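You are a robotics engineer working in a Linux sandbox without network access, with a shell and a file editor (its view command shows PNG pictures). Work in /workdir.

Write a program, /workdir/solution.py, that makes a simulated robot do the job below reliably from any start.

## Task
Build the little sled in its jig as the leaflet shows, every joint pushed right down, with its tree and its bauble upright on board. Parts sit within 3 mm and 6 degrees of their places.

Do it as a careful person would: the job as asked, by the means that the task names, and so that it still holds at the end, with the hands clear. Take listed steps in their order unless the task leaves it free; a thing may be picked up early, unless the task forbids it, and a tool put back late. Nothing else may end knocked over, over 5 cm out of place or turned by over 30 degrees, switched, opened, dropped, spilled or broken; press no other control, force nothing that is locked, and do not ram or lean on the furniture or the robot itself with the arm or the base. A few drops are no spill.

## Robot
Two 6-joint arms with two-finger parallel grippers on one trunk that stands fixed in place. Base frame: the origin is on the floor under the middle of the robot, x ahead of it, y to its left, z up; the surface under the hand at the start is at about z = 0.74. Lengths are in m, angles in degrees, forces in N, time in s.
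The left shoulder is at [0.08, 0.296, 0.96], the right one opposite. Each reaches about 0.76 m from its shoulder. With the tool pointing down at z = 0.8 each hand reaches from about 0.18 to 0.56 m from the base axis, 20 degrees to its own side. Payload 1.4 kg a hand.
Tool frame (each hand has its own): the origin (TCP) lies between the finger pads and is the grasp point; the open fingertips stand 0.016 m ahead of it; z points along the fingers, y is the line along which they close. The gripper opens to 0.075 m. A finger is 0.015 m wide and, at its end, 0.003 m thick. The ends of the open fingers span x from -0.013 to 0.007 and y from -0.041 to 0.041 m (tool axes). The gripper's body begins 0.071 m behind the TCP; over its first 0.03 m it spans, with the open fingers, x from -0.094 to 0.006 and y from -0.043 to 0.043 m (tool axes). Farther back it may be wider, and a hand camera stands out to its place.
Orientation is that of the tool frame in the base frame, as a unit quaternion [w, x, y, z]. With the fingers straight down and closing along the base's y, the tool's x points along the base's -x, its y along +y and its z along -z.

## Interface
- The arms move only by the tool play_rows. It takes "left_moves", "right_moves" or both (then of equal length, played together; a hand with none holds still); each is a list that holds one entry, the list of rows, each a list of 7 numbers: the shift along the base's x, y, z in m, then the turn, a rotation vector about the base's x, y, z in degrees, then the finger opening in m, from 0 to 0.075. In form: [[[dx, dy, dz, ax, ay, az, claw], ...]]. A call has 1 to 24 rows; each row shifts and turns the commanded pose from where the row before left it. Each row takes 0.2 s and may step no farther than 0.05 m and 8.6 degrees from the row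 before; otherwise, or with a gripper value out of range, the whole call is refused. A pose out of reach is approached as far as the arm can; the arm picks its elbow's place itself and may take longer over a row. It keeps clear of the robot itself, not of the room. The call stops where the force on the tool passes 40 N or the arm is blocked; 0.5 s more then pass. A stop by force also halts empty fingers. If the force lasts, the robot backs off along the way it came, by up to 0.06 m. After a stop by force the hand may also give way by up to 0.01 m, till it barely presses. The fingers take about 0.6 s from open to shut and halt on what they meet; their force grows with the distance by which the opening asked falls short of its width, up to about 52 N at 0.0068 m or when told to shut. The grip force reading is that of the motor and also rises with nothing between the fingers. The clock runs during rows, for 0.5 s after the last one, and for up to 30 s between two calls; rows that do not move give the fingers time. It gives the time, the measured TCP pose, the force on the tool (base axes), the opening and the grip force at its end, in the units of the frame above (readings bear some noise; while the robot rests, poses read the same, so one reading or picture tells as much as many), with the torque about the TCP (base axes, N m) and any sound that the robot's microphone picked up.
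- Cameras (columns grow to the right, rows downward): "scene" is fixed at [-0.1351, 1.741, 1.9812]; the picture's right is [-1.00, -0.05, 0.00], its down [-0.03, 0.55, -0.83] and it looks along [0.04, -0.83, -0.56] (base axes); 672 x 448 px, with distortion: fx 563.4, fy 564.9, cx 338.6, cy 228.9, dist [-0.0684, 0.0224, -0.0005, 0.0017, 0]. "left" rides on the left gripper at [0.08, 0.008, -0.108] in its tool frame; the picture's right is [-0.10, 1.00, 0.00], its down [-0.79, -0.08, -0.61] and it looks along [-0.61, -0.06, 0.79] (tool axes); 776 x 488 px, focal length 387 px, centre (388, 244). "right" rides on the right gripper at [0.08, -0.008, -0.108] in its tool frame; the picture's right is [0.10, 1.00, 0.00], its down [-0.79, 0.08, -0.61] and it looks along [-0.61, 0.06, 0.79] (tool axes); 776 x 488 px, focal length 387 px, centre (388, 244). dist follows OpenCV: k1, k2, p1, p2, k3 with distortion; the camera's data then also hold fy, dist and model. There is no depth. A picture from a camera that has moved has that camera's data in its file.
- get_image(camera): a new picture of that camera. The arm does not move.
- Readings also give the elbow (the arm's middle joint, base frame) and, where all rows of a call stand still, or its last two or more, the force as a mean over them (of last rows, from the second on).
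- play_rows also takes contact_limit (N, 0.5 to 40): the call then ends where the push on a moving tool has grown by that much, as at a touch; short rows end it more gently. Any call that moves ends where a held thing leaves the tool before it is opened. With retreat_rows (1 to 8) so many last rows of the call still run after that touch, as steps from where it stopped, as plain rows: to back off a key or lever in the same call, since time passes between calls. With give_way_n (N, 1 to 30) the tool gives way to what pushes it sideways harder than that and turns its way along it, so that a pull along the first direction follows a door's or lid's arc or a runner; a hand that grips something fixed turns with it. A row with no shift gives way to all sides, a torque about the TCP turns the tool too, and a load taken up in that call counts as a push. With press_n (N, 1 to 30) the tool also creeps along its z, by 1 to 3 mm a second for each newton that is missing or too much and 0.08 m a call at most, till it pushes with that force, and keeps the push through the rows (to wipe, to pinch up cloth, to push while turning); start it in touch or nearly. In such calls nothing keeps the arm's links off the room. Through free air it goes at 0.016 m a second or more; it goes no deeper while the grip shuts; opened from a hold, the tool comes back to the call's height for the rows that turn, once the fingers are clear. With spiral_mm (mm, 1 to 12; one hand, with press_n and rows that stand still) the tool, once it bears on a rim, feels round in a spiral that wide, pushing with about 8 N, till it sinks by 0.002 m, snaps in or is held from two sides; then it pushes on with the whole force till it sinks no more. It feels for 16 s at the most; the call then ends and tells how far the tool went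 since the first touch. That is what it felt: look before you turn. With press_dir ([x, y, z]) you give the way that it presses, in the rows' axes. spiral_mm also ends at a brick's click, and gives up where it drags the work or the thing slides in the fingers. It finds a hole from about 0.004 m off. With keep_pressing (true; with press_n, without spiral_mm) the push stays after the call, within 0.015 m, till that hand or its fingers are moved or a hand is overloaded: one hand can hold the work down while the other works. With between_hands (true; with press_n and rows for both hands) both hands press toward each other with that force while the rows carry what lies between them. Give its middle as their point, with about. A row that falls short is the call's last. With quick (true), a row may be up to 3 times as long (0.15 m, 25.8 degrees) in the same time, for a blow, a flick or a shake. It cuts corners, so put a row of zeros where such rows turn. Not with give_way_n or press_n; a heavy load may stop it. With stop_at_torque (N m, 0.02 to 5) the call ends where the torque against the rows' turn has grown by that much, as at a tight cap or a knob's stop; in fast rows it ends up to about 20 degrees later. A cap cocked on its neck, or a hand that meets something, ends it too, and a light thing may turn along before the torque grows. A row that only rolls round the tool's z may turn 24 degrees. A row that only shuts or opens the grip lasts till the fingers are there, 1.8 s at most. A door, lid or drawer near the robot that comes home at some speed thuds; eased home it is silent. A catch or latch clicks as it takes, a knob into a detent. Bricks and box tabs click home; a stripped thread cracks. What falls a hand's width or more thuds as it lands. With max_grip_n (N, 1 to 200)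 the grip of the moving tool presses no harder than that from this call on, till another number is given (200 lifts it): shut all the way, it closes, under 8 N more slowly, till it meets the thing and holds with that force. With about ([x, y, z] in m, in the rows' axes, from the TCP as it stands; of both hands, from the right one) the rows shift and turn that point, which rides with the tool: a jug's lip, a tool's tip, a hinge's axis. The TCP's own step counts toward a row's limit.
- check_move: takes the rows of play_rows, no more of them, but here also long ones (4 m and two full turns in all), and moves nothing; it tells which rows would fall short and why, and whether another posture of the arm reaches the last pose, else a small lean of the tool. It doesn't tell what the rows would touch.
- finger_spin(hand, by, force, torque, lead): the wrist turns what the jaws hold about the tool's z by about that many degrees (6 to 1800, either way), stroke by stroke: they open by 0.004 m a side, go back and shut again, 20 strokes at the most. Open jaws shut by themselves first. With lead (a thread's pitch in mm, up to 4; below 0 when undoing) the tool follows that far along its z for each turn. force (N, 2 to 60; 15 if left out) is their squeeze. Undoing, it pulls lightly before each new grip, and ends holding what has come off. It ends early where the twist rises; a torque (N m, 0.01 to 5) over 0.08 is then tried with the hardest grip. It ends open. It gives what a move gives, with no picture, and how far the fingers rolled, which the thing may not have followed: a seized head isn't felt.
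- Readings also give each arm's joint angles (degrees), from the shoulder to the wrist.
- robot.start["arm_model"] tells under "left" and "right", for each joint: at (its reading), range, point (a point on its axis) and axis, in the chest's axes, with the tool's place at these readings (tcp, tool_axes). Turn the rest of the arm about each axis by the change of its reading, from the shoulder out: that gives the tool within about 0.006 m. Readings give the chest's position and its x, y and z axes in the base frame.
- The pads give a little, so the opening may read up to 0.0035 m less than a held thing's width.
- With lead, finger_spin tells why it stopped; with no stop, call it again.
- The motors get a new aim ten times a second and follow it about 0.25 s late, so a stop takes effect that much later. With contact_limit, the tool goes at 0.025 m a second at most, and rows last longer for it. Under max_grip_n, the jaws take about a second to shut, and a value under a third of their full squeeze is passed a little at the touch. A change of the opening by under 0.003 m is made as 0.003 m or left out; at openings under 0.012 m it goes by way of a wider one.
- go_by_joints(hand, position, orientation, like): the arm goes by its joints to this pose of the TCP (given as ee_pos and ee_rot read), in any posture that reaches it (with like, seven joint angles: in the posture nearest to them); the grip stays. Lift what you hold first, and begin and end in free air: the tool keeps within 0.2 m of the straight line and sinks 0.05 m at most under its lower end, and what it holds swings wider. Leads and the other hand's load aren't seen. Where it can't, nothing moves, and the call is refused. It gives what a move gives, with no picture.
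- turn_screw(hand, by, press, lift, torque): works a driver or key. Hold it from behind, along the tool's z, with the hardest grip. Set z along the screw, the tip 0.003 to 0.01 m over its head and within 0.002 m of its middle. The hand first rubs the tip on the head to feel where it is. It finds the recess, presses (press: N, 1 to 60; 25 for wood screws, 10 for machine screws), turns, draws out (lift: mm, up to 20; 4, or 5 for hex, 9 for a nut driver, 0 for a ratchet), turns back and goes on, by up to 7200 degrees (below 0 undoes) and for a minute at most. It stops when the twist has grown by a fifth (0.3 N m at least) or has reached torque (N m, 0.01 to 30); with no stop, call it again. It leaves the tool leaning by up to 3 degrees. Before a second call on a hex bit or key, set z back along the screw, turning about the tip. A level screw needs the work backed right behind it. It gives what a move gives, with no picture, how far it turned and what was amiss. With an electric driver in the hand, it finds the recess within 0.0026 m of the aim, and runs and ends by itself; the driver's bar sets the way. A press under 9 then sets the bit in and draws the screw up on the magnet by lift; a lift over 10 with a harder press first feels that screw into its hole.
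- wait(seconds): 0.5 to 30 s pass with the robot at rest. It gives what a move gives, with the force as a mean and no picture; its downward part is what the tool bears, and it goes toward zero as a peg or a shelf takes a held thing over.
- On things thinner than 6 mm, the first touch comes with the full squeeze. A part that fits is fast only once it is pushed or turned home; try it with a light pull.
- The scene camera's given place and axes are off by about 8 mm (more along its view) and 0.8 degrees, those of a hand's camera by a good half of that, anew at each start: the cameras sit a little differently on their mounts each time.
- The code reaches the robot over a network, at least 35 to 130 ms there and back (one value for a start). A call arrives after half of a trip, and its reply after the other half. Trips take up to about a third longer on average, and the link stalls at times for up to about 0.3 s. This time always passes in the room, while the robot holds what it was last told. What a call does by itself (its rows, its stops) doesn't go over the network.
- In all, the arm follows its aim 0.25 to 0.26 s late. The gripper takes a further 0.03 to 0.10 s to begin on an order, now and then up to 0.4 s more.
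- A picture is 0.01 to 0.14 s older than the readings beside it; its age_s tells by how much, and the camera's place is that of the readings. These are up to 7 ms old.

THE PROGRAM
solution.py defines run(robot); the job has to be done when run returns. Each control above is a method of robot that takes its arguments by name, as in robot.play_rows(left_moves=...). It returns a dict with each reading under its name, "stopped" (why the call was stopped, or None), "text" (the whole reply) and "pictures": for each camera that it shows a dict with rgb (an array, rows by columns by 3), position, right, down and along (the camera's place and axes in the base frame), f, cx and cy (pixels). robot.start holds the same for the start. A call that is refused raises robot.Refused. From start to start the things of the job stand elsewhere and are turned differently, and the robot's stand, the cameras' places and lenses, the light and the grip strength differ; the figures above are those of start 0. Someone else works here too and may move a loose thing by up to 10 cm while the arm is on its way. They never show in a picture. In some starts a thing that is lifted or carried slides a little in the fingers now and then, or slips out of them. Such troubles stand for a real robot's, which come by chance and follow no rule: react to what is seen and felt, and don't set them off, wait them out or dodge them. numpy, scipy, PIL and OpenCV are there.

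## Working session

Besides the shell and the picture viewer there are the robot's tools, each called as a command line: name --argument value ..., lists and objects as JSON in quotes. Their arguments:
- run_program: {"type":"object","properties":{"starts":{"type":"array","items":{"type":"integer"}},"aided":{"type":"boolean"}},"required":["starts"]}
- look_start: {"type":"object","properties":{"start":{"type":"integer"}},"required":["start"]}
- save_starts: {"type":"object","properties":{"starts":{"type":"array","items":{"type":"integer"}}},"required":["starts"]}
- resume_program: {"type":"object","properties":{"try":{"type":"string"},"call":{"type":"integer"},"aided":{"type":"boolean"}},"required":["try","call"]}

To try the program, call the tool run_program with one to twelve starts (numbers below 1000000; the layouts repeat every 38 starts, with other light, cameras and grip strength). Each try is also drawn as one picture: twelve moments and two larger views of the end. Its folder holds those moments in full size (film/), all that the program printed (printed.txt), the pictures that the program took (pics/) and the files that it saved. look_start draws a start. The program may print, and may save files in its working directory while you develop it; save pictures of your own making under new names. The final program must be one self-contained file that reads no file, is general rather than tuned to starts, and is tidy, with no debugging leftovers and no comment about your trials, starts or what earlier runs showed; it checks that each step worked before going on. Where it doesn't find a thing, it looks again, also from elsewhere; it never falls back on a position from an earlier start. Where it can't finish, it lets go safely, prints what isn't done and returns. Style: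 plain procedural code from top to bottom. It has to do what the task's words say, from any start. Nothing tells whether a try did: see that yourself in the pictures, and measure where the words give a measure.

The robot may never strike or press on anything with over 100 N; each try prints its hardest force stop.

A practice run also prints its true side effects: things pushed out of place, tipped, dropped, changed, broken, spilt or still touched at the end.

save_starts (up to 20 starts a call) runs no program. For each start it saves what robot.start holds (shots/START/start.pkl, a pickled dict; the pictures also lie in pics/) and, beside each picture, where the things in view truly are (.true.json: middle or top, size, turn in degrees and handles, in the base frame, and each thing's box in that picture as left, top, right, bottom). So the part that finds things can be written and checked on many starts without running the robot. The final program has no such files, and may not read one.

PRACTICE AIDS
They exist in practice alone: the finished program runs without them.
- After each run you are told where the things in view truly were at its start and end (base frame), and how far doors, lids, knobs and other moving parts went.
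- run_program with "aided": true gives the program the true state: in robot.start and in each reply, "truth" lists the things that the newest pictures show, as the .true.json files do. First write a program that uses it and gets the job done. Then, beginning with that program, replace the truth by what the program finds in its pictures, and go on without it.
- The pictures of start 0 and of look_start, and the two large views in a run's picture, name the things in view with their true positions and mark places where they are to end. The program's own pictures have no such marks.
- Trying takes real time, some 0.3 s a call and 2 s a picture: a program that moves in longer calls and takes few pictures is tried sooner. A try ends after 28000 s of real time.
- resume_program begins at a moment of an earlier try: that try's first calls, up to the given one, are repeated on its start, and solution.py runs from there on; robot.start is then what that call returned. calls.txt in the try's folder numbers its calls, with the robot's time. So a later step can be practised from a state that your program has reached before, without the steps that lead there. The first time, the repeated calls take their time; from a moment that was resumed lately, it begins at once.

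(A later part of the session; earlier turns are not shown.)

```bash
cd /workdir && cat src/p3_arms.py src/p4_routes.py src/p5_grasps.py
```

```text
# ---------------------------------------------------------------- the arms
# Joints: turn, shoulder, elbow, wrist pitch, wrist side, roll. An arm's readings miss the true grip
# by a "bias" that a Kalman filter learns from the pictures: a shift of the shoulder, a twist of the
# tool, joint offsets, sag under gravity and a passing error in each joint.

SHOULDERS = {"left": np.array([0.06, 0.3, 0.96]), "right": np.array([0.06, -0.3, 0.96])}
LINKS = np.array([(0, 0, 0), (0.02, 0, 0), (0, 0, 0.264), (0.245, 0, 0.06), (0.074, 0, 0), (0, 0, 0)])
JOINT_AXES = np.eye(3)[[2, 1, 1, 1, 2, 0]]
JOINT_SIGNS = {"left": (-1, 1, 1, 1, 1, -1), "right": (1, 1, 1, 1, -1, 1)}
TOOL = pose((0.1663, 0, -0.044), turn(y=90))
LIMITS = np.array([(-140, 140), (-88, 118), (-62, 85), (-88, 88), (-88, 88), (-118, 118)])
STIFFNESS, FLEX, SLACK = np.array([80, 80, 80, 10, 10, 10]), 0.075, np.array([0.15, 0.35, 0.25, 0.2, 0.2, 0.25])
SHIFT, TWIST, OFFSET, SAG, PASSING = slice(0, 3), slice(3, 9), slice(9, 15), slice(15, 21), slice(21, 27)
BIAS_SD = np.r_[[0.008] * 3, [0.005] * 3, [2.0] * 3, 1.5, [1.0] * 5, [0.3] * 6, [0.15] * 3, [0.3] * 3]


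def joint_frames(hand, q):
    frames = [pose(SHOULDERS[hand])]
    for link, R in zip(LINKS, Rotation.from_rotvec(JOINT_AXES * q[:, None], degrees=True).as_matrix()):
        frames.append(frames[-1] @ pose(link, R))
    return np.array(frames[1:] + [frames[-1] @ TOOL])


def joints_for(hand, T):
    """Joint angles for tool poses in the base frame, and how many degrees the tightest joint has left."""
    W = T @ inv(TOOL)
    x, y, z = np.moveaxis(W[..., :3, 3] - SHOULDERS[hand], -1, 0)
    yaw = np.arctan2(y, x)
    c, s = np.cos(yaw)[..., None], np.sin(yaw)[..., None]
    ahead, aside = c * W[..., 0, :3] + s * W[..., 1, :3], c * W[..., 1, :3] - s * W[..., 0, :3]
    pitch = np.arctan2(-W[..., 2, 0], ahead[..., 0])
    out, up = np.hypot(x, y) - LINKS[1, 0] - LINKS[4, 0] * np.cos(pitch), z + LINKS[4, 0] * np.sin(pitch)
    upper, fore = norm(LINKS[2:4])
    bend = np.arccos(((out ** 2 + up ** 2 - upper ** 2 - fore ** 2) / (2 * upper * fore)).clip(-1, 1))
    shoulder = np.arctan2(out, up) - np.arctan2(fore * np.sin(bend), upper + fore * np.cos(bend))
    elbow = bend - np.arctan2(LINKS[3, 0], LINKS[3, 2])
    q = np.degrees(np.stack([yaw, shoulder, elbow, pitch - shoulder - elbow, np.arcsin(aside[..., 0].clip(-1, 1)),
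                             np.arctan2(-aside[..., 2], aside[..., 1])], -1))
    return q, np.minimum(q - LIMITS[:, 0], LIMITS[:, 1] - q).min(-1)


def joint_errors(hand, q, bias):
    frames = joint_frames(hand, q)
    masses = ((2, 1.0, frames[2, :3, 3]), (3, 0.8, frames[3, :3, 3]), (6, 0.8, apply(frames[5], (0.06, 0, 0))))
    load = [sum(mass * np.cross(p - frames[i, :3, 3], -9.8 * UP) @ frames[i, :3, :3] @ JOINT_AXES[i]
                for last, mass, p in masses if i < last) for i in range(6)]
    return bias[OFFSET] + bias[SAG] * load + bias[PASSING]


def true_pose(hand, q, bias):
    T = joint_frames(hand, q + joint_errors(hand, q, bias))[-1]
    return STATE["base"] @ shifted(T, bias[SHIFT]) @ twist(bias[TWIST])


def rough_joints(hand, T):
    """Joints and their margin for world poses of the grip, with the joint errors of the present posture."""
    arm = ARMS[hand]
    q, margin = joints_for(hand, pose(-arm["bias"][SHIFT]) @ inv(STATE["base"]) @ T @ inv(twist(arm["bias"][TWIST])))
    q = q - joint_errors(hand, arm["joints"], arm["bias"])
    return q, np.minimum(margin, np.minimum(q - LIMITS[:, 0], LIMITS[:, 1] - q).min(-1))


def posture_for(hand, T):
    """What the joints read when the grip is at the world pose T."""
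    arm, q = ARMS[hand], rough_joints(hand, T)[0]
    return q + joint_errors(hand, arm["joints"], arm["bias"]) - joint_errors(hand, q, arm["bias"])


def reading_for(hand, T):
    return joint_frames(hand, posture_for(hand, T))[-1]


def bias_rows(hand, q):
    bias = ARMS[hand]["bias"]
    back = inv(true_pose(hand, q, bias))
    return np.array([twist_of(back @ true_pose(hand, q, bias + step)) / step.max() for step in np.diag(BIAS_SD) / 20]).T


def learn(view):
    """Takes the fitted pose of a view's hand into its arm's bias."""
    hand, arm = view["hand"], ARMS[view["hand"]]
    J = bias_rows(hand, view["joints"])
    prior = J @ arm["covariance"] @ J.T
    gain = arm["covariance"] @ J.T @ inv(prior)
    for _ in range(2):
        arm["bias"] = arm["bias"] + gain @ twist_of(inv(true_pose(hand, view["joints"], arm["bias"])) @ view["T"])
    arm["covariance"] = arm["covariance"] - gain @ (prior - view["covariance"]) @ gain.T
    arm["T"] = true_pose(hand, arm["joints"], arm["bias"])


def forget(hand, q_before, q):
    """The passing errors fade as the arm moves."""
    arm, kept = ARMS[hand], np.ones(len(BIAS_SD))
    kept[PASSING] = np.exp(-(norm(q - q_before) + 0.3) / 20)
    arm["bias"] = arm["bias"] * kept
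    arm["covariance"] = arm["covariance"] * np.outer(kept, kept) + np.diag((1 - kept ** 2) * BIAS_SD ** 2)


def read_pose(hand, reply):
    q = (np.delete(reply[hand + "_joint angles"], 2) - (0, 0, 90, 0, 90, 0)) * JOINT_SIGNS[hand]
    return pose(reply[hand + "_ee_pos"], joint_frames(hand, q)[-1, :3, :3])


def take_readings(reply):
    """A loaded joint bends beyond its motor, by a share of what that motor lags behind its command."""
    for hand, arm in ARMS.items():
        read = read_pose(hand, reply)
        q = (1 + FLEX) * joints_for(hand, read)[0] - FLEX * joints_for(hand, arm["aim"])[0]
        forget(hand, arm.get("joints", q), q)
        arm.update(read=read, joints=q, T=true_pose(hand, q, arm["bias"]), width=reply[hand + "_width"],
                   squeeze=reply[hand + "_finger_force"],
                   force=STATE["base"][:3, :3] @ reply.get(hand + "_mean force", reply[hand + "_contact_force"]))


def set_up(robot):
    SHAPES.update(make_shapes())
    STATE.update(robot=robot, base=pose(-TABLE * UP))
    for hand in HANDS:
        ARMS[hand] = {"bias": np.zeros(len(BIAS_SD)), "covariance": np.diag(BIAS_SD ** 2), "claw": OPEN,
                      "aim": read_pose(hand, robot.start), "holds": None, "adrift": False}
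    take_readings(robot.start)
    for hand, arm in ARMS.items():
        picture = robot.start["pictures"][hand]
        axes = Rotation.from_matrix(np.array([picture[key] for key in ("right", "down", "along")]).T).as_matrix()
        arm["camera"] = inv(arm["read"]) @ pose(picture["position"], axes)


def expect(view):
    """Puts a view where its arm's readings and bias say that it was taken."""
    arm, J = ARMS[view["hand"]], bias_rows(view["hand"], view["joints"])
    view["T"] = true_pose(view["hand"], view["joints"], arm["bias"])
    view["prior"] = view["covariance"] = J @ arm["covariance"] @ J.T
    return view


def look(hand):
    return expect(make_view(hand, STATE["robot"].get_image(camera=hand)["pictures"][hand]))


# ---------------------------------------------------------------- moving

TABLE, OPEN = 0.74, 0.075


def play(hand, aims, claw=None, rest=0, stride=0.045, swing=8.0, **options):
    """Takes the commanded pose (base frame) through the aims. Returns why it fell short, if it did."""
    arm, rows, last = ARMS[hand], [], ARMS[hand]["aim"]
    arm["claw"] = arm["claw"] if claw is None else float(np.clip(claw, 0, OPEN))
    for aim in aims:
        step, last = gap(last, aim), aim
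        count = int(max(norm(step[:3]) / stride, norm(step[3:]) / swing)) + 1
        rows += [[*step / count, arm["claw"]]] * count
    rows = np.array(rows + [[0] * 6 + [arm["claw"]]] * rest)
    for some in np.split(rows, range(24, len(rows), 24)):
        reply = STATE["robot"].play_rows(**{hand + "_moves": [some.tolist()]}, **options)
        short = re.search(r"out of reach.*row (\d+):.*short by ([\d.]+) m", reply["text"])
        if short:
            some, arm["adrift"] = some[:int(short[1])], True
            some[-1] *= max(1 - float(short[2]) / max(norm(some[-1, :3]), 1e-6), 0)
        for row in some:
            arm["aim"] = pose(arm["aim"][:3, 3] + row[:3], turn(*row[3:6]) @ arm["aim"][:3, :3])
        if reply["stopped"]:
            arm["aim"], arm["adrift"] = read_pose(hand, reply), False
        take_readings(reply)
        if reply["stopped"] or short:
            return reply["stopped"] or "out of reach"
    return None


def glide(hand, T, **options):
    return play(hand, [reading_for(hand, T)], **options)


def resync(hand):
    """In free air the command leads each joint by no more than its friction."""
    arm = ARMS[hand]
    q = joints_for(hand, arm["read"])[0]
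    arm.update(aim=joint_frames(hand, q + (joints_for(hand, arm["aim"])[0] - q).clip(-SLACK, SLACK))[-1], adrift=False)


def swing_through(hand, postures):
    """Moves the joints evenly from posture to posture, pausing at each."""
    start, aims = joints_for(hand, ARMS[hand]["aim"])[0], []
    for end in postures:
        steps = np.linspace(start, end, int(abs(end - start).max() / 5) + 2)
        aims += [joint_frames(hand, q)[-1] for q in (*steps[1:], end)]
        start = end
    stopped = play(hand, aims)
    if not stopped:
        resync(hand)
    return stopped


def nudge(hand, T):
    """Moves the command by what the grip still lacks of T. The shoulder moves in jerks, so it is left
    alone where the other joints can make up for it."""
    arm = ARMS[hand]
    frames, miss = joint_frames(hand, arm["joints"]), posture_for(hand, T) - arm["joints"]
    axes = np.einsum("ijk,ik->ij", frames[:6, :3, :3], JOINT_AXES)
    J = (np.c_[np.radians(np.cross(axes, frames[6, :3, 3] - frames[:6, :3, 3])), axes] / spread(0.3, 0.5, 0.8)).T
    step = np.linalg.lstsq(J * (1, 0, 1, 1, 1, 1), J @ miss, rcond=None)[0]
    step = miss if norm(J @ (step - miss)) > 1.2 else 0.85 * step
    return play(hand, [joint_frames(hand, joints_for(hand, arm["aim"])[0] + step)[-1]], rest=1, stride=0.015)


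def miss_of(hand, T):
    """How far the grip is from T; its height and its turn count less."""
    return norm(gap(ARMS[hand]["T"], T) * (1, 1, 0.6, 0.5 * MM, 0.5 * MM, 0.5 * MM))


def settle(hand, T, within=0.8 * MM, tries=7):
    """Glides to T and works off what the joints' friction leaves, more easily content with each try."""
    for i in range(tries):
        if miss_of(hand, T) < within * (1 + 0.2 * i):
            break
        stopped = nudge(hand, T)
        if stopped:
            return stopped
    return None


def loaded_aim(hand, T, force, point):
    """The command under which the arm, held at T, bears on a point with a force (both in the world frame)."""
    bias, q = ARMS[hand]["bias"], posture_for(hand, T)
    frames = STATE["base"] @ pose(bias[SHIFT]) @ joint_frames(hand, q + joint_errors(hand, q, bias))[:6]
    torque = (np.cross(point - frames[:, :3, 3], force) * np.einsum("ijk,ik->ij", frames[:, :3, :3], JOINT_AXES)).sum(1)
    return joint_frames(hand, q + np.degrees(torque / STIFFNESS) * (1 + FLEX))[-1]


def relax(hand):
    """Takes the load off an arm that bears on something."""
    arm = ARMS[hand]
    play(hand, [arm["read"]], stride=0.012, rest=3)
    for _ in range(4):
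        if arm["adrift"] and norm(arm["force"]) > 6:
            eased = loaded_aim(hand, arm["T"], 0.7 * arm["force"], arm["T"][:3, 3])
            play(hand, [eased @ inv(arm["read"]) @ arm["aim"]], stride=0.012, rest=3)

# ---------------------------------------------------------------- keeping clear

TRUNK = np.array([[(-0.3, -0.42, 0), (0.172, 0.42, 0.858)], [(-0.3, -0.08, 0), (0, 0.08, 2)]])
ARM_GAP, PATH_GAP = 0.065, 0.025


def moved_balls(T, balls):
    """Balls (centre, radius) carried by one pose or by a stack of poses."""
    centres = balls[:, :3] @ np.swapaxes(T[..., :3, :3], -1, -2) + T[..., None, :3, 3]
    return np.concatenate([centres, np.broadcast_to(balls[:, 3:], (*centres.shape[:-1], 1))], -1)


def shape_balls(shape, T):
    balls = np.c_[shape["point"][::5], np.full(len(shape["point"][::5]), MM)]
    return moved_balls(T, np.r_[balls, [[0, 0, 0, shape["ball"]]]] if "ball" in shape else balls)


def hand_balls(hand):
    """The gripper with what it holds, in the grip's frame."""
    arm = ARMS[hand]
    balls, held = gripper_balls(max(arm["width"], arm["claw"])), THINGS.get(arm["holds"])
    return np.r_[balls, shape_balls(held["shape"], held["in_hand"])] if held else balls


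def link_balls(hand, q):
    """The shoulder's foot and the upper arm (9 balls), then the forearm."""
    frames = joint_frames(hand, q)
    shoulder, elbow, wrist = frames[1:4, :3, 3]
    centres = np.r_[np.linspace(shoulder - (0.01, 0, 0.1), shoulder, 3), np.linspace(shoulder, elbow, 6),
                    np.linspace(apply(frames[2], (0, 0, 0.06)), wrist, 6)]
    return moved_balls(STATE["base"], np.c_[centres, np.full(15, 0.045)])


def arm_balls(hand, q=None):
    q = ARMS[hand]["joints"] if q is None else q
    return np.r_[link_balls(hand, q), moved_balls(true_pose(hand, q, ARMS[hand]["bias"]), hand_balls(hand))]


def ball_gap(first, second):
    return (cdist(first[:, :3], second[:, :3]) - first[:, 3:] - second[:, 3]).min()


def clearance(balls, names=None, table=True):
    """Least distance of each set of balls from the table, the trunk and the things that stand about."""
    P = balls[..., :3].reshape(-1, 3)
    in_base = apply(inv(STATE["base"]), P)
    distance = np.min([P[:, 2] + (not table), *[norm(in_base - in_base.clip(*box)) for box in TRUNK]], 0)
    for name in THINGS if names is None else names:
        if not THINGS[name]["hand"]:
            distance = np.minimum(distance, distance_to(THINGS[name]["shape"], THINGS[name]["T"], P, 0.075))
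    return (distance.reshape(balls.shape[:-1]) - balls[..., 3]).min(-1)


def path_is_clear(hand, postures, others, caution):
    """Whether an even swing through the postures keeps off the room, the arm itself and the given balls."""
    steps = np.concatenate([np.linspace(a, b, int(abs(b - a).max() / 2.5) + 2) for a, b in zip(postures, postures[1:])])
    carried, bias = hand_balls(hand), ARMS[hand]["bias"]
    links = np.array([link_balls(hand, q) for q in steps])
    hands = moved_balls(np.array([true_pose(hand, q, bias) for q in steps]), carried)
    room = clearance(np.concatenate([links[:, 9:], hands], 1))
    way = np.r_[0, np.cumsum(norm(np.diff(hands[:, 0, :3], axis=0)))]
    need = np.minimum(room[0] + 0.15 * way, room[-1] + 0.15 * (way[-1] - way)).clip(0, PATH_GAP) * caution - 2 * MM
    if (room < need).any():
        return False
    for limit, gaps in ((0.005, [ball_gap(a[:9], b[::3]) for a, b in zip(links, hands)]),
                        (ARM_GAP, [ball_gap(np.r_[a, b[::3]], others) for a, b in zip(links, hands)])):
        if min(gaps) < min(limit, gaps[0] - MM, max(gaps[-1] - MM, limit - 0.01)):
            return False
    return True


def raised(hand, T, lift):
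    """The posture for T lifted by so much, or as far as the arm can; the wrist gives way for the rest."""
    q = posture_for(hand, shifted(T, UP * lift))
    return q.clip(LIMITS[:, 0] + 2, LIMITS[:, 1] - 2)


def route(hand, T, others):
    """Postures that take the hand to T without touching anything, or None."""
    arm, dice = ARMS[hand], np.random.default_rng(0)
    start, end = arm["joints"], posture_for(hand, T)
    if ball_gap(arm_balls(hand, end), others) < ARM_GAP - 0.012:
        return None
    ways = [[]]
    for height in (0.12, 0.17, 0.22, 0.28):
        ways.append([raised(hand, pose_, height - pose_[2, 3]) for pose_ in (arm["T"], T) if pose_[2, 3] < height])
    for _ in range(25):
        way = ways[dice.integers(2, 5)]
        via = (start + end) / 2 + dice.normal(0, 12, 6) + (0, -25, 10, 0, 0, 0)
        ways.append(way[:1] + [via.clip(LIMITS[:, 0] + 5, LIMITS[:, 1] - 5)] + way[1:])
    for caution, some in ((1, ways[:5]), (0.7, ways), (0.35, ways[:12])):
        for way in some:
            if path_is_clear(hand, [start, *way, end], others, caution):
                return [*way, end]
    return None


def parking_pose(hand):
    side = 1 if hand == "left" else -1
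    return STATE["base"] @ pose((0.3, 0.42 * side, 1.0), turn(z=25 * side) @ turn(y=-10) @ DOWNWARD)


def draw_back(hand):
    """Moves a hand that has come too near the other arm straight away from it, if there is room."""
    mine, others = arm_balls(hand), arm_balls(other_than(hand))
    nearness = np.exp(-(cdist(mine[:, :3], others[:, :3]) - mine[:, 3:] - others[:, 3]) / 0.015)
    way = unit(nearness.sum(1) @ mine[:, :3] - nearness.sum(0) @ others[:, :3])
    T = shifted(ARMS[hand]["T"], 0.04 * unit(np.r_[way[:2], max(way[2], 0)]))
    if clearance(moved_balls(T, hand_balls(hand))) > 0.005:
        glide(hand, T)


def travel(hand, T, may_park=True):
    """Brings the hand to T through free air; the other hand makes room if need be."""
    arm, other = ARMS[hand], other_than(hand)
    for _ in range(3):
        if arm["adrift"]:
            resync(hand)
        way = route(hand, T, arm_balls(other))
        stopped = swing_through(hand, way) if way else "no way"
        if not stopped or arm["holds"] and not holding(hand):
            return not stopped
        if way or not may_park: note("travel", hand, stopped)
        if arm["adrift"]:
            resync(hand)
            draw_back(hand)
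        if may_park:
            may_park = False
            travel(other, parking_pose(other), False)
        elif not way:
            break
    return False


# ---------------------------------------------------------------- places to look from

DOWNWARD = np.diag([-1.0, 1, -1])


def viewpoint(hand, target, bearing, dip, distance):
    """The grip's pose from which its camera has the target in the free half of its picture."""
    sight = turn(z=bearing) @ turn(y=dip)[:, 0]
    R = turn(z=bearing) @ turn(y=dip - 71.4) @ DOWNWARD
    return pose(target - sight * distance - R @ ARMS[hand]["camera"][:3, 3], R)


def viewpoints(hand, target, bearing, dip, others):
    """Clear poses that show the target, nearest first to the wanted bearing and dip."""
    wishes = [(abs(turned) / 25 + abs(tilted) / 12 + abs(distance - 0.33) / 0.06, bearing + turned, dip + tilted, distance)
              for turned in range(-90, 91, 15) for tilted in (0, 10, 20, 30) for distance in (0.28, 0.33, 0.39, 0.46)]
    poses = np.array([viewpoint(hand, target, *wish[1:]) for wish in sorted(wishes)])
    postures, margins = rough_joints(hand, poses)
    for T, q in zip(poses[margins > 4], postures[margins > 4]):
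        balls = arm_balls(hand, q)
        if clearance(balls[9:]) > PATH_GAP and ball_gap(balls, others) > ARM_GAP + 0.01 and ball_gap(balls[:9], balls[15:]) > 0.01:
            yield T

# ---------------------------------------------------------------- choosing grasps
# A pinch is a point of a part, the axis along which the fingers close on it, the width there and a cost.

X, Y = np.eye(3)[:2]
PINCHES = {
    "runner": [((POST, 0, 34), Y, 8, 0), ((-POST, 0, 34), Y, 8, 2), ((-POST, 0, 43), X, 26, 3), ((BACK_POST - 18.5, 0, 43), X, 62.2, 4)],
    "bearer": [((0, 0, 15), X, 8, 0), ((0, 0, 27), Y, 8, 2)],
    "wide slat": [((0, 0, 3), Y, 32, 0)],
    "narrow slat": [((0, 0, 3), Y, 20, 0)],
    "backrest": [((0, 0, 64), X, 8, 0), ((0, 35, 55), X, 8, 2), ((0, -35, 55), X, 8, 2)],
    "tow bar": [((0, 0, 0), turn(y=a) @ X, 13.2, 0) for a in (0, -15, 15, -30, 30)],
    "tree": [((0, 0, 28), Y, 28, 0)],
    "bauble": [((0, 0, 0), Y, 45, 0)],
}
# These hold well enough to carry a part, but not to push it home.
WEAK_PINCHES = {
    "bearer": [((0, y, 15), X, 8, 2) for y in (-24, 24)] + [((x, y, 30), Y, 8, 3 + abs(y) / 20) for x in (-3, 3) for y in (-PEG, 0, PEG)],
    "wide slat": [((x, 0, 3), Y, 32, 2) for x in (-30, 30)],
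    "narrow slat": [((x, 0, 3), Y, 20, 2) for x in (-30, 30)],
    "tow bar": [((0, y, 0), turn(y=a) @ X, 13.2, 2) for y in (-24, 24) for a in (0, -15, 15, -30, 30)]
    + [((0, y, 5), Y, 12, 4) for y in (-52, 52)] + [((0, y, 0), X, 15.8, 3) for y in (-52, 52)],
}
FLIP = turn(z=180)
SPINS = [turn(z=a) for a in range(0, 360, 10)]
SYMMETRIES = {
    "runner": [turn()], "backrest": [turn()], "bearer": [turn(), FLIP], "tree": SPINS, "bauble": SPINS,
    "wide slat": [turn(), turn(x=180)], "narrow slat": [turn(), FLIP, turn(x=180), turn(y=180)],
    "tow bar": [turn(y=a) @ R for a in (0, 90, 180, 270) for R in (turn(), FLIP)],
}
# How a part can rest on the table: the height of its origin, its turn and the cost of leaving it so.
RESTS = {
    "runner": [(4, turn(x=90), 0), (4, turn(x=-90), 0), (0, turn(), 3)],
    "bearer": [(0, turn(), 0), (4, turn(y=90), 1), (4, turn(y=-90), 1)],
    "wide slat": [(0, turn(), 0)], "narrow slat": [(0, turn(), 0)], "tow bar": [(7.9, turn(), 0)],
    "backrest": [(4, turn(y=90), 0), (4, turn(y=-90), 0), (0, turn(), 4)],
    "tree": [(18.1, turn(y=101.5), 0), (0, turn(), 12)],
    "bauble": [(BALL, turn(), 12)],
}
CLAW_ROOM, HOVER, MOVE_COST = 0.012, 0.045, 8


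def grasps_of(kind):
    """All grasps of a kind of part: the grip's poses in the part's frame, the widths, the costs, and which are weak."""
    if "grasps" not in SHAPES[kind]:
        poses, facts = [], []
        for weak, pinches in enumerate((PINCHES[kind], WEAK_PINCHES.get(kind, ()))):
            for (point, axis, width, cost), angle, side, (beyond, shallow) in product(pinches, range(0, 360, 5), (1, -1), BITES):
                ahead = turn(*axis * angle) @ unit(UP - axis * axis[2])
                R = np.c_[np.cross(side * axis, ahead), side * axis, ahead]
                poses.append(pose(np.array(point) * MM + ahead * (beyond - 16) * MM, R))
                facts.append((width * MM, cost + shallow, weak))
        poses, facts, fits = np.array(poses), np.array(facts), np.zeros(len(poses), bool)
        for width in set(facts[:, 0]):
            balls = moved_balls(poses[facts[:, 0] == width], gripper_balls(width + 2 * MM))
            distance = distance_to(SHAPES[kind], np.eye(4), balls[..., :3].reshape(-1, 3), 0.04)
            fits[facts[:, 0] == width] = (distance.reshape(balls.shape[:2]) > balls[..., 3]).all(1)
        SHAPES[kind]["grasps"] = poses[fits], *facts[fits].T
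    return SHAPES[kind]["grasps"]


BITES = ((10, 0), (6, 0.4), (2, 1.2), (0, 2.5), (-2, 4))


def twins(kind, T):
    """The poses in which a part looks just as it does at T."""
    middle = pose(UP * 3 * MM * ("slat" in kind))
    if SYMMETRIES[kind] is SPINS and abs(T[2, 2]) < 0.97:
        T = T @ pose(R=turn(z=heading(T[2, :2])))
    return np.array([T @ middle @ pose(R=R) @ inv(middle) for R in SYMMETRIES[kind]])


def nearest_twin(kind, T, other):
    poses = twins(kind, T)
    return poses[np.argmax(np.einsum("nij,ij->n", poses[:, :3, :3], other[:3, :3]))]


def way_out(G):
    """The direction in which open fingers leave a grasp: upward, square to their closing axis."""
    return unit(UP - G[..., :3, 1] * G[..., 2:3, 1])


def grasp_costs(kind, choices, obstacles):
    """For each hand and grasp of a part at any of the choices (pose, cost): the cost, infinite where it
    won't do, and the part's pose."""
    grasps, widths = grasps_of(kind)[:2]
    places = np.concatenate([twins(kind, T) for T, _ in choices])
    G = places[:, None] @ grasps
    slope, lean = np.degrees(np.arcsin(abs(G[..., 2, 1]).clip(0, 1))), np.degrees(np.arccos((-G[..., 2, 2]).clip(-1, 1)))
    costs = np.full((2, *lean.shape), np.inf)
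    k = (slope < (35 if kind == "tow bar" else 20)) & (lean < 85)
    for h, hand in enumerate(HANDS):
        above = G[k] + pose(UP * 0.025) - pose()
        margin = np.minimum(rough_joints(hand, G[k])[1], rough_joints(hand, above)[1])
        costs[h][k] = np.where(margin > 2.5, 8 / margin.clip(1), np.inf) + (lean[k] / 32) ** 2 + (slope[k] / 15) ** 2
    for width in set(widths):
        k = np.isfinite(costs).any(0) & (widths == width)
        balls = moved_balls(G[k], gripper_balls(min(width + CLAW_ROOM, OPEN)))
        room, out = (balls[..., 2] - balls[..., 3]).min(-1) + MM, np.c_[way_out(G[k]), np.zeros(k.sum())]
        for lift in (0, 0.012, 0.028) if obstacles else ():
            left = room > MM
            room[left] = np.minimum(room[left], clearance(balls[left] + out[left, None] * lift, obstacles, False))
        costs[:, k] += np.where(room > MM, 2 * MM / room.clip(MM), np.inf)
    costs += np.repeat([cost for _, cost in choices], len(SYMMETRIES[kind]))[:, None]
    return costs.min(1).ravel(), places[costs.argmin(1).ravel()]


def tipped(name):
    """A part's pose and, for a standing plate, those to which leaning fingers may tip it as they shut, with costs."""
    kind, T = THINGS[name]["kind"], THINGS[name]["T"]
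    most = 0 if kind not in ("bearer", "backrest") or T[2, 2] < 0.95 or T[2, 3] > 0.01 else 10 if T[2, 3] > 2 * MM else 15
    return [(T @ pose(R=turn(y=a)), 0.35 * abs(a)) for a in range(-most, most + 1, 5)]


def resting_places(name):
    """Poses in which the part could be left to take a new grasp, with costs: on free stretches of the table,
    and for the bauble, which would roll there, in its rack."""
    kind, others = THINGS[name]["kind"], [n for n in THINGS if n != name]
    spots = free_spots(others, norm(np.subtract(*bounds_of(SHAPES[kind]))) / 2 + 0.025)
    rests = [(pose((*spot[:2], height * MM), turn(z=yaw) @ R) @ pose(-middle_of(kind) * (R.T @ UP == 0)), cost)
             for spot in spots for height, R, cost in RESTS[kind] for yaw in range(0, 360, 360 if kind == "bauble" else 20)]
    if kind == "bauble" and "ornament rack" in THINGS:
        rests += [(pose(seats_of(kind)[0, :3, 3], turn(z=yaw) @ turn(y=tilt)), 0)
                  for tilt in (0, 20, 40, 60, 80) for yaw in range(0, 360, 20 if tilt else 360)]
    return rests


def middle_of(kind):
    return np.mean(bounds_of(SHAPES[kind]), 0)


def plan_move(name, goals, dislike, directly=False):
    """The next move toward one of the goals (pose, cost): hand, grasp, the part's pose before and after,
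    and whether that is the goal. Where no single grasp serves well, the part is first set down elsewhere."""
    kind, others = THINGS[name]["kind"], [n for n in THINGS if n != name]
    grasps, widths, base, weak = grasps_of(kind)
    base = np.tile(base, 2) + dislike
    (start, start_place), (end, end_place) = (grasp_costs(kind, choices, others) for choices in (tipped(name), goals))
    end += base + 30 * np.tile(weak, 2)
    best = int(np.argmin(start + end))
    total, place, final = (start + end)[best], end_place[best], True
    if total > start.min() + end.min() + MOVE_COST + 2 and not directly:
        rests = resting_places(name)
        table = np.array([grasp_costs(kind, [(T, 0)], ())[0] for T, _ in rests]).reshape(len(rests), len(end))
        stay = np.array([cost for _, cost in rests]) + MOVE_COST
        onward = (table + end).min(1) + stay
        useful = np.argsort(onward)[:40]
        onward = np.minimum(onward, np.min([(table + table[r] + base).min(1) + onward[r] for r in useful], 0, initial=np.inf) + stay)
        for r in np.argsort((start + base + table).min(1) + onward)[:6]:
            costs, places = grasp_costs(kind, [(rests[r][0], 0)], others)
            g = int(np.argmin(start + base + costs))
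            if (start + base + costs)[g] + onward[r] < total:
                total, best, place, final = (start + base + costs)[g] + onward[r], g, places[g], False
    if not np.isfinite(total):
        return None
    g, origin = best % len(grasps), nearest_twin(kind, THINGS[name]["T"], start_place[best])
    return {"hand": HANDS[best // len(grasps)], "grasp": grasps[g], "width": widths[g], "from": origin,
            "lean": inv(origin) @ start_place[best], "to": place, "final": final, "cost": total}
```

```bash
cd /workdir && cat src/p8_hands.py
```

```text
# ---------------------------------------------------------------- watching the work

STILL, LOOSE, IN_HAND = spread(0.7, 0.4, 0.3, 0.2), spread(5, 4, 1, 1.5), np.array([2 * MM, 0.4 * MM, 2 * MM, 1, 3, 1])
ON_SLED, IN_SLOT = spread(1.3, 0.8, 0.8), np.array([1.2 * MM, 0.3 * MM, 0.6 * MM, 2.5, 0.5, 0.2])


def reseat(name):
    """A built part is sought from its drawn place, slid along as last seen; a runner may lean in its slot."""
    thing, drawn = THINGS[name], drawn_place(name)
    aside = 3 * (thing["kind"] != "runner")
    thing["T"] = shifted(drawn, (gap(drawn, thing["T"])[:3] / MM).clip((-6, -aside, 0), (1, aside, 0)) * MM)
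    thing["sd"] = ON_SLED if aside else IN_SLOT


def observe(hands, point, doubts={}, stages=NEAR, strained=None, reach=0.13):
    """Takes new pictures and fits the things around a point; those in doubts may be off by so much.
    A strained arm bends unseen by its motors, so its pose is taken from the pictures and nothing is learnt."""
    views = [look(hand) for hand in hands]
    for view in views:
        view["prior"] = view["prior"] + np.diag(spread(1.5, 0.4) ** 2) * (view["hand"] == strained)
    names = [name for name, thing in THINGS.items() if name != "leaflet" and
             (name in doubts or distance_to(thing["shape"], place_of(name), point[None], reach + 0.05)[0] < reach)]
    for name in names:
        THINGS[name]["sd"] = doubts.get(name, FIXED if name == "jig" else STILL)
        if name in STATE["built"] and name not in doubts:
            reseat(name)
    result = fit(views, names, stages) if names else {}
    count = sum(n for name, (_, n) in result.items() if not THINGS[name]["hand"])
    if sum(share * n for name, (share, n) in result.items() if not THINGS[name]["hand"]) > 0.55 * count > 15:
        for view in views:
            if view["hand"] == strained:
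                ARMS[strained]["T"] = view["T"]
            else:
                learn(view)
    STATE["latest"] = views
    return {name: share * count / (count + 3) for name, (share, count) in result.items()}


def set_fingers(hand, claw):
    """Opens or shuts empty fingers, after rising off whatever stands between or beside them."""
    T = ARMS[hand]["T"]
    sweep = np.concatenate([gripper_balls(width) for width in np.linspace(ARMS[hand]["width"], claw, 6)])
    if clearance(moved_balls(T, sweep)) < 8 * MM:
        glide(hand, lifted(hand, T, way_out(T), 0.035))
    play(hand, [], claw=claw, rest=1)


def watch(hand, point, poses):
    """Puts the other hand where it sees a point across this hand's line of sight, out of the way of its poses."""
    other = other_than(hand)
    busy = np.concatenate([arm_balls(hand, posture_for(hand, T)) for T in poses])
    busy[:, 3] += 0.015 + 0.035 * (THINGS[ARMS[hand]["holds"]]["kind"] in SWAY)
    natural = heading(point - apply(STATE["base"], SHOULDERS[other]))
    bearing = natural + 0.6 * ((heading(poses[0][:, 1]) - natural + 90) % 180 - 90)
    camera = ARMS[other]["T"] @ ARMS[other]["camera"]
    seen = apply(inv(camera), point)
    if 0.2 < seen[2] < 0.42 and abs(seen[0]) < 0.45 * seen[2] and -0.5 < seen[1] / seen[2] < -0.12 \
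            and abs(heading(point - camera[:3, 3]) - bearing) < 22 and ball_gap(arm_balls(other), busy) > ARM_GAP:
        return HANDS
    for T in islice(viewpoints(other, point, bearing, 33, busy), 3):
        if travel(other, T, False):
            return HANDS
    if ball_gap(arm_balls(other), busy) < ARM_GAP:
        travel(other, parking_pose(other), False)
    return (hand,)


def look_down(point, sides):
    """Views of the table around a point, from above and from so many degrees to the side."""
    views = []
    for side in sides:
        for hand in sorted(HANDS, key=lambda h: norm(apply(STATE["base"], SHOULDERS[h]) - point)):
            other, bearing = other_than(hand), heading(point - apply(STATE["base"], SHOULDERS[hand])) + side
            parked = arm_balls(other, posture_for(other, parking_pose(other)))
            set_fingers(hand, CLAW_ROOM)
            if any(travel(hand, T) for T in islice(viewpoints(hand, point, bearing, 70 - abs(side) / 2, parked), 2)):
                observe([hand], point, {}, WIDE, reach=0.25)
                views.append(study(STATE["latest"][0]))
                break
    return views


def search(name, kind, point):
    """Looks for a part around a point, then all over the table; in the end a fair guess has to do.
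    Returns whether it was found."""
    THINGS.pop(name, None)
    tour = [apply(STATE["base"], (x, y, TABLE)) for y, x in product((0.35, 0.05, -0.25, -0.52), (0.33, 0.58))]
    views, guess = [], best_of()
    for points, sides, reach in (([point], (-25, 30), 0.16), ([point], (-55,), 0.16), (tour, (0,), 2)):
        views += [view for there in points for view in look_down(there, sides)]
        spots = table_spots(views + STATE["views"], 0.005, 0.2 if reach < 1 else 0.08)
        spots = spots[norm(spots - point * (1, 1, 0)) < reach]
        for look_for in (guess_on_table, guess_askew)[:1 + (len(sides) == 1)]:
            guess = best_of(guess, look_for(name, kind, views, spots)) if views and guess[0] < 1 else guess
        if guess[0] > 1:
            break
    return enter(name, kind, guess, FAIR)


# ---------------------------------------------------------------- taking and setting down

SQUEEZE = {"tree": 32, "bauble": 12}
MATCH = {"runner": 0.6, "bearer": 0.58, "wide slat": 0.75, "narrow slat": 0.78, "backrest": 0.68, "tow bar": 0.52,
         "tree": 0.45, "bauble": 0.3}


def lifted(hand, T, way, height):
    """T moved along a way by so much, or by as much as the arm can reach."""
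    poses = np.array([shifted(T, way * h) for h in np.linspace(height, 0, 12)])
    return poses[np.argmax(rough_joints(hand, poses)[1] > 2)]


def holding(hand):
    arm = ARMS[hand]
    return arm["width"] > 0.5 * arm["pinch"] and arm["squeeze"] > 2


def take_hold(hand, name):
    """Enters that the fingers have shut on a thing, which centres it between them."""
    arm, thing, pinch = ARMS[hand], THINGS[name], ARMS[hand]["grasp"]
    miss = twist_of(inv(arm["T"]) @ thing["T"] @ pinch)
    thing.update(hand=hand, in_hand=twist(miss * (1, 0, 1, 0, 1, 0)) @ inv(pinch))
    arm["holds"] = name


def let_go(hand):
    """Takes the load off the arm, opens the fingers and draws them out."""
    arm = ARMS[hand]
    relax(hand)
    if arm["holds"]:
        THINGS[arm["holds"]].update(T=place_of(arm["holds"]), hand=None)
    arm["holds"] = None
    play(hand, [], claw=arm["width"] + CLAW_ROOM, rest=4, max_grip_n=200)
    start, way = arm["T"], way_out(arm["T"])
    nudge(hand, lifted(hand, start, way, 0.006))
    glide(hand, lifted(hand, start, way, HOVER), stride=0.012)


def grasp(name, move, match):
    """Shuts the fingers on a thing as planned, if its edges match so well there. Returns what went wrong, if anything."""
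    hand, thing = move["hand"], THINGS[name]
    arm, thing["T"] = ARMS[hand], move["from"]
    arm.update(grasp=move["grasp"], pinch=move["width"])
    pinch = move["lean"] @ move["grasp"]
    grip = lambda out: lifted(hand, thing["T"] @ pinch, way_out(thing["T"] @ pinch), out)
    set_fingers(hand, move["width"] + CLAW_ROOM + 2 * abs(move["lean"][0, 2]) * bounds_of(thing["shape"])[1][2])
    if not travel(hand, grip(HOVER)):
        return "no way"
    for doubt, stages, outs in ((LOOSE, WIDE, [0.02]), (LOOSE / 2, WIDE[1:], [0.02, 0.009, 0]), (LOOSE / 3, NEAR, [0])):
        share = observe([hand], thing["T"][:3, 3], {name: doubt}, stages)[name]
        note("pick", name, "%.2f" % share, mm(gap(move["from"], thing["T"])), mm(gap(grip(0), arm["T"])))
        if doubt is LOOSE and (share < match or not alike(thing["kind"], thing["T"], move["from"], 0.012)):
            return "moved"
        if any(settle(hand, grip(out), (1.8 if out else 1.1) * MM) for out in outs):
            break
    if miss_of(hand, grip(0)) > 4 * MM:
        let_go(hand)
        return "blocked"
    play(hand, [], claw=0, rest=7, max_grip_n=SQUEEZE.get(thing["kind"], 200))
    note("width", arm["width"], arm["squeeze"], mm(gap(grip(0), arm["T"])))
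    if not -6 * MM < arm["width"] - move["width"] < 3 * MM:
        let_go(hand)
        return "missed"
    thing["T"] = thing["T"] @ move["lean"]
    take_hold(hand, name)
    return None


def lift(hand):
    """Raises what the hand holds straight up. Returns what went wrong, if anything."""
    start = ARMS[hand]["T"]
    nudge(hand, shifted(start, UP * 0.008))
    glide(hand, lifted(hand, start, UP, HOVER), stride=0.012)
    return None if holding(hand) else "dropped"


def measure_in_hand(hands, name, point):
    """Finds how the held part sits in the fingers, even if it has slid. Returns whether it was made out."""
    thing, enough = THINGS[name], MATCH[THINGS[name]["kind"]]
    guess = thing["in_hand"]
    best = observe(hands, point, {name: IN_HAND}, WIDE)[name], thing["in_hand"]
    for angle, x, z in product((0, -12, 12, -26, 26), (0, -8, 8), (0, 8)) if best[0] < enough else ():
        thing["in_hand"] = at(x, 0, z) @ pose(R=turn(y=angle)) @ guess
        share, count = fit([dict(view) for view in STATE["latest"]], [name], WIDE)[name]
        best = max(best, (share * count / (count + 3), thing["in_hand"]), key=lambda found: found[0])
    thing["in_hand"] = best[1]
    note("held", name, "%.2f" % best[0], mm(twist_of(best[1] @ inv(guess))))
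    return best[0] > enough - 0.1


def touch_down(hand, grip, lowest):
    """Lowers the grip toward its goal in small steps, till something holds it up or it is at the lowest height."""
    arm = ARMS[hand]
    for _ in range(20):
        target = max(arm["T"][2, 3] - grip[2, 3] - 3 * MM, lowest)
        stopped = settle(hand, shifted(grip, UP * target), 0.7 * MM, 2)
        if stopped or arm["T"][2, 3] - grip[2, 3] - target > 1.3 * MM or target == lowest:
            break
    note("down", mm(gap(grip, arm["T"])))


def bear(hand, grip, point, loads, rock=np.zeros(3)):
    """Bears on a point with one load (N) after the other, while the grip stays as high over its goal as
    it is and rocks once about that point (by a rotation vector)."""
    offset, aims = UP * (ARMS[hand]["T"][2, 3] - grip[2, 3]), []
    for load, (x, y) in zip(loads, arc(0, 0, 1, 45, 360, len(loads) - 1) + [(0, 0)]):
        T = pose(point + offset, turn(*(rock * y + UP * 0.7 * norm(rock) * x))) @ pose(-point) @ grip
        aims.append(loaded_aim(hand, T, load, point + offset))
    return play(hand, aims, rest=1, stride=0.022)


# How a part goes in: the point that stands for its joints, the height (mm) at which they may first touch and
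# that under which they have found their way, the force with which it feels for that and the most that takes
# it home, and how it is rocked while it feels.
FITS = {"runner": (X * 30, 8, 5.5, 4, 7, 0.6 * Y), "bearer": (UP * 10, 20, 18.5, 3, 28, 1.0 * X),
        "backrest": (UP * 10, 20, 18.5, 3, 28, 1.0 * X), "wide slat": (UP * 0, 10, 8.3, 3, 22, 1.0 * Y),
        "narrow slat": (UP * 0, 10, 8.3, 3, 22, 1.0 * Y), "tow bar": (UP * 0, 15, 11, 2, 18, 1.2 * X),
        "tree": (UP * 0, 11, 9.8, 4, 20, 1.5 * Y), "bauble": (UP * 0, 6, 4, 1.5, 1.5, 0 * Y)}
HOME, SWAY, RAKE = 0.7, {"bearer": 0.75, "backrest": 0.4}, {"tow bar": 0.65}


def joint_of(kind, T):
    return apply(T, FITS[kind][0] * MM)


def joint_offset(hands, name, place, tag=()):
    """Measures how far (mm) the joints of the held part stand from their place."""
    thing = THINGS[name]
    result = observe(hands, joint_of(thing["kind"], place), {name: IN_HAND / 3}, strained=thing["hand"])
    joint = (joint_of(thing["kind"], place_of(name)) - joint_of(thing["kind"], place)) / MM
    note("  ", *tag, joint, mm(gap(place, place_of(name)))[3:], *[mm(gap(drawn_place(n), THINGS[n]["T"]))[[0, 2, 3] if THINGS[n]["kind"] == "runner" else [0, 1, 2]] for n in STATE["built"]][-3:], "%.2f" % result[name], "ADRIFT" * ARMS[thing["hand"]]["adrift"])
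    return joint


def feel_in(hand, hands, name, goal):
    """Stirs and rocks the held part under a light push till it drops into its joints. Returns whether it did."""
    thing = THINGS[name]
    _, _, found, feel, _, rock = FITS[thing["kind"]]
    side, force, last = np.zeros(2), 1.5, None
    for tries in range(14):
        joint = joint_offset(hands, name, goal, ("feel", np.r_[side, force]))
        if joint[2] < found or not holding(hand):
            break
        if tries:
            side = (side - (0.06 + 0.03 * force) * (2 * joint[:2] - last[:2])).clip(-1 - 0.25 * force, 1 + 0.25 * force)
            force = min(1.1 * force + 1, feel)
        stir, last = min(0.25 + 0.15 * tries, 1.5), joint
        loads = [np.r_[side + stir * np.array([y, x]), -force] for x, y in arc(0, 0, 1, 45, 360, 8) + [(0, 0)]]
        if bear(hand, goal @ inv(thing["in_hand"]), joint_of(thing["kind"], goal), loads, rock):
            break
    return joint[2] < found


def drive_home(hand, hands, name, place, ahead):
    """Pushes the held part down its joints, so much (mm) ahead of its place while that is still free. A snug
    joint makes the sled lean, so where the part stalls the push grows and sways it upright; the push on the
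    tow bar is raked, or the sled would tip. Returns whether it got home."""
    thing, force, stalls, last, finished = THINGS[name], 2.0, 0, np.inf, False
    most, point, loads = FITS[thing["kind"]][4], joint_of(thing["kind"], place), [np.zeros(3)]
    for _ in range(36):
        x, y, height = joint_offset(hands, name, place, ("drive", loads[-1], len(loads)))
        stalls, last = (0 if last - height > 1 else stalls + 1), height
        home = height < HOME and (abs(y) < 1.3 or thing["kind"] != "bearer")
        if home and finished or force == most and stalls > 3 or not holding(hand):
            break
        if home:
            force, finished = min(1.3 * force + 3, most), True
        elif stalls and force < most:
            force, stalls = min(1.14 * force + 1.2, most), 1
        along = (-ahead - x) / max(height - 11, 3) if height > 9 else 0.05 - 0.1 * x
        along = RAKE[thing["kind"]] * min(force / 5, 1) if thing["kind"] in RAKE else np.clip(along, -0.3, 0.4)
        loads = [force * np.array([along, np.clip(-0.12 * y, -0.35, 0.35) * min(1, 6 / force), -1])]
        if stalls and force > 4 and not home and thing["kind"] in SWAY:
            sway = min(SWAY[thing["kind"]] * force, 10) * min(0.4 + 0.3 * abs(y), 1)
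            loads = [loads[0] * (1, 0, 1) - Y * np.sign(y) * sway] * 2 + loads
        if bear(hand, place @ inv(thing["in_hand"]), point, loads):
            break
    return height < 2 * HOME


def straighten(hand, hands, name, place):
    """Eases a seated part sideways, and the leaning sled with it, till it stands over its place."""
    thing, side = THINGS[name], 0.0
    for _ in range(9):
        if bear(hand, place @ inv(thing["in_hand"]), joint_of(thing["kind"], place), [np.array([0, side, -2.0])]):
            break
        y = joint_offset(hands, name, place, ("straighten", side))[1]
        if abs(y) < 0.7 or not holding(hand):
            break
        side = np.clip(side - np.sign(y) * min(0.3 + 0.3 * abs(y), 1), -6, 6)


def seat(hand, hands, name, place):
    """Drives the held part home, straightens the sled and lets go."""
    kind = THINGS[name]["kind"]
    drive_home(hand, hands, name, place, 1.4 * (kind == "bearer" and len(STATE["built"]) == 2))
    if kind not in ("runner", "bauble"):
        straighten(hand, hands, name, place)
    keep(name + " in")
    leave(hand, hands, name)


def leave(hand, hands, name):
    seen = place_of(name)
    let_go(hand)
    THINGS[name]["T"] = seen
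    observe(hands, apply(seen, middle_of(THINGS[name]["kind"])), {name: spread(2, 2)})


def has_room(hand, T):
    """Whether the arm reaches T, and the fingers fit in there."""
    balls = moved_balls(T, gripper_balls(ARMS[hand]["width"]))
    return rough_joints(hand, T)[1] > -1 and clearance(balls) > -2 * MM


def put(name, move, goal_now):
    """Carries the held thing over its place, measures it there and sets it in. Returns what went wrong, if anything."""
    hand, thing = move["hand"], THINGS[name]
    arm, entry = ARMS[hand], FITS[thing["kind"]][1] * MM if move["final"] else 2 * MM
    grip = lambda height: lifted(hand, goal_now() @ inv(thing["in_hand"]), UP, height)
    if not travel(hand, grip(entry + 0.025)):
        return "no way"
    point = apply(goal_now(), middle_of(thing["kind"]))
    hands = watch(hand, point, [grip(0), grip(HOVER)])
    if not holding(hand):
        return "dropped"
    if not (measure_in_hand(hands, name, point) and has_room(hand, grip(0))) and move["final"]:
        return "badly held"
    for i in range(4):
        settle(hand, grip(entry + 3 * MM))
        share = observe(hands, point, {name: IN_HAND / (2 + i)})[name]
        miss = gap(shifted(goal_now(), UP * (entry + 3 * MM)), place_of(name))
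        note("over", name, "%.2f" % share, "miss", mm(miss))
        if not holding(hand):
            return "dropped"
        if norm(miss[:2]) < (0.7 + 0.2 * i) * MM * (1 if move["final"] else 4):
            break
    keep(name + " over")
    resync(hand)
    touch_down(hand, grip(0), FITS[thing["kind"]][2] * MM - MM if move["final"] else -1.5 * MM)
    if not move["final"]:
        leave(hand, hands, name)
    elif feel_in(hand, hands, name, goal_now()):
        seat(hand, hands, name, move["to"])
    else:
        relax(hand)
        return lift(hand) or "not in"
    return None


def set_aside(hand, name, origin):
    """Lays the held part on a free stretch of the table, or else back where it came from."""
    thing = THINGS[name]
    poses = np.array([T for rest, cost in resting_places(name) if cost < 2 for T in twins(thing["kind"], rest)]).reshape(-1, 4, 4)
    grips = poses @ inv(thing["in_hand"])
    worth = np.minimum(rough_joints(hand, grips)[1], 12) / 12 - grips[:, 2, 2]
    roomy = (poses[k] for k in np.argsort(-worth)[:60] if has_room(hand, grips[k]))
    for T in [*islice(roomy, 3), origin]:
        if holding(hand) and not put(name, {"hand": hand, "final": False}, lambda: T):
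            break
```

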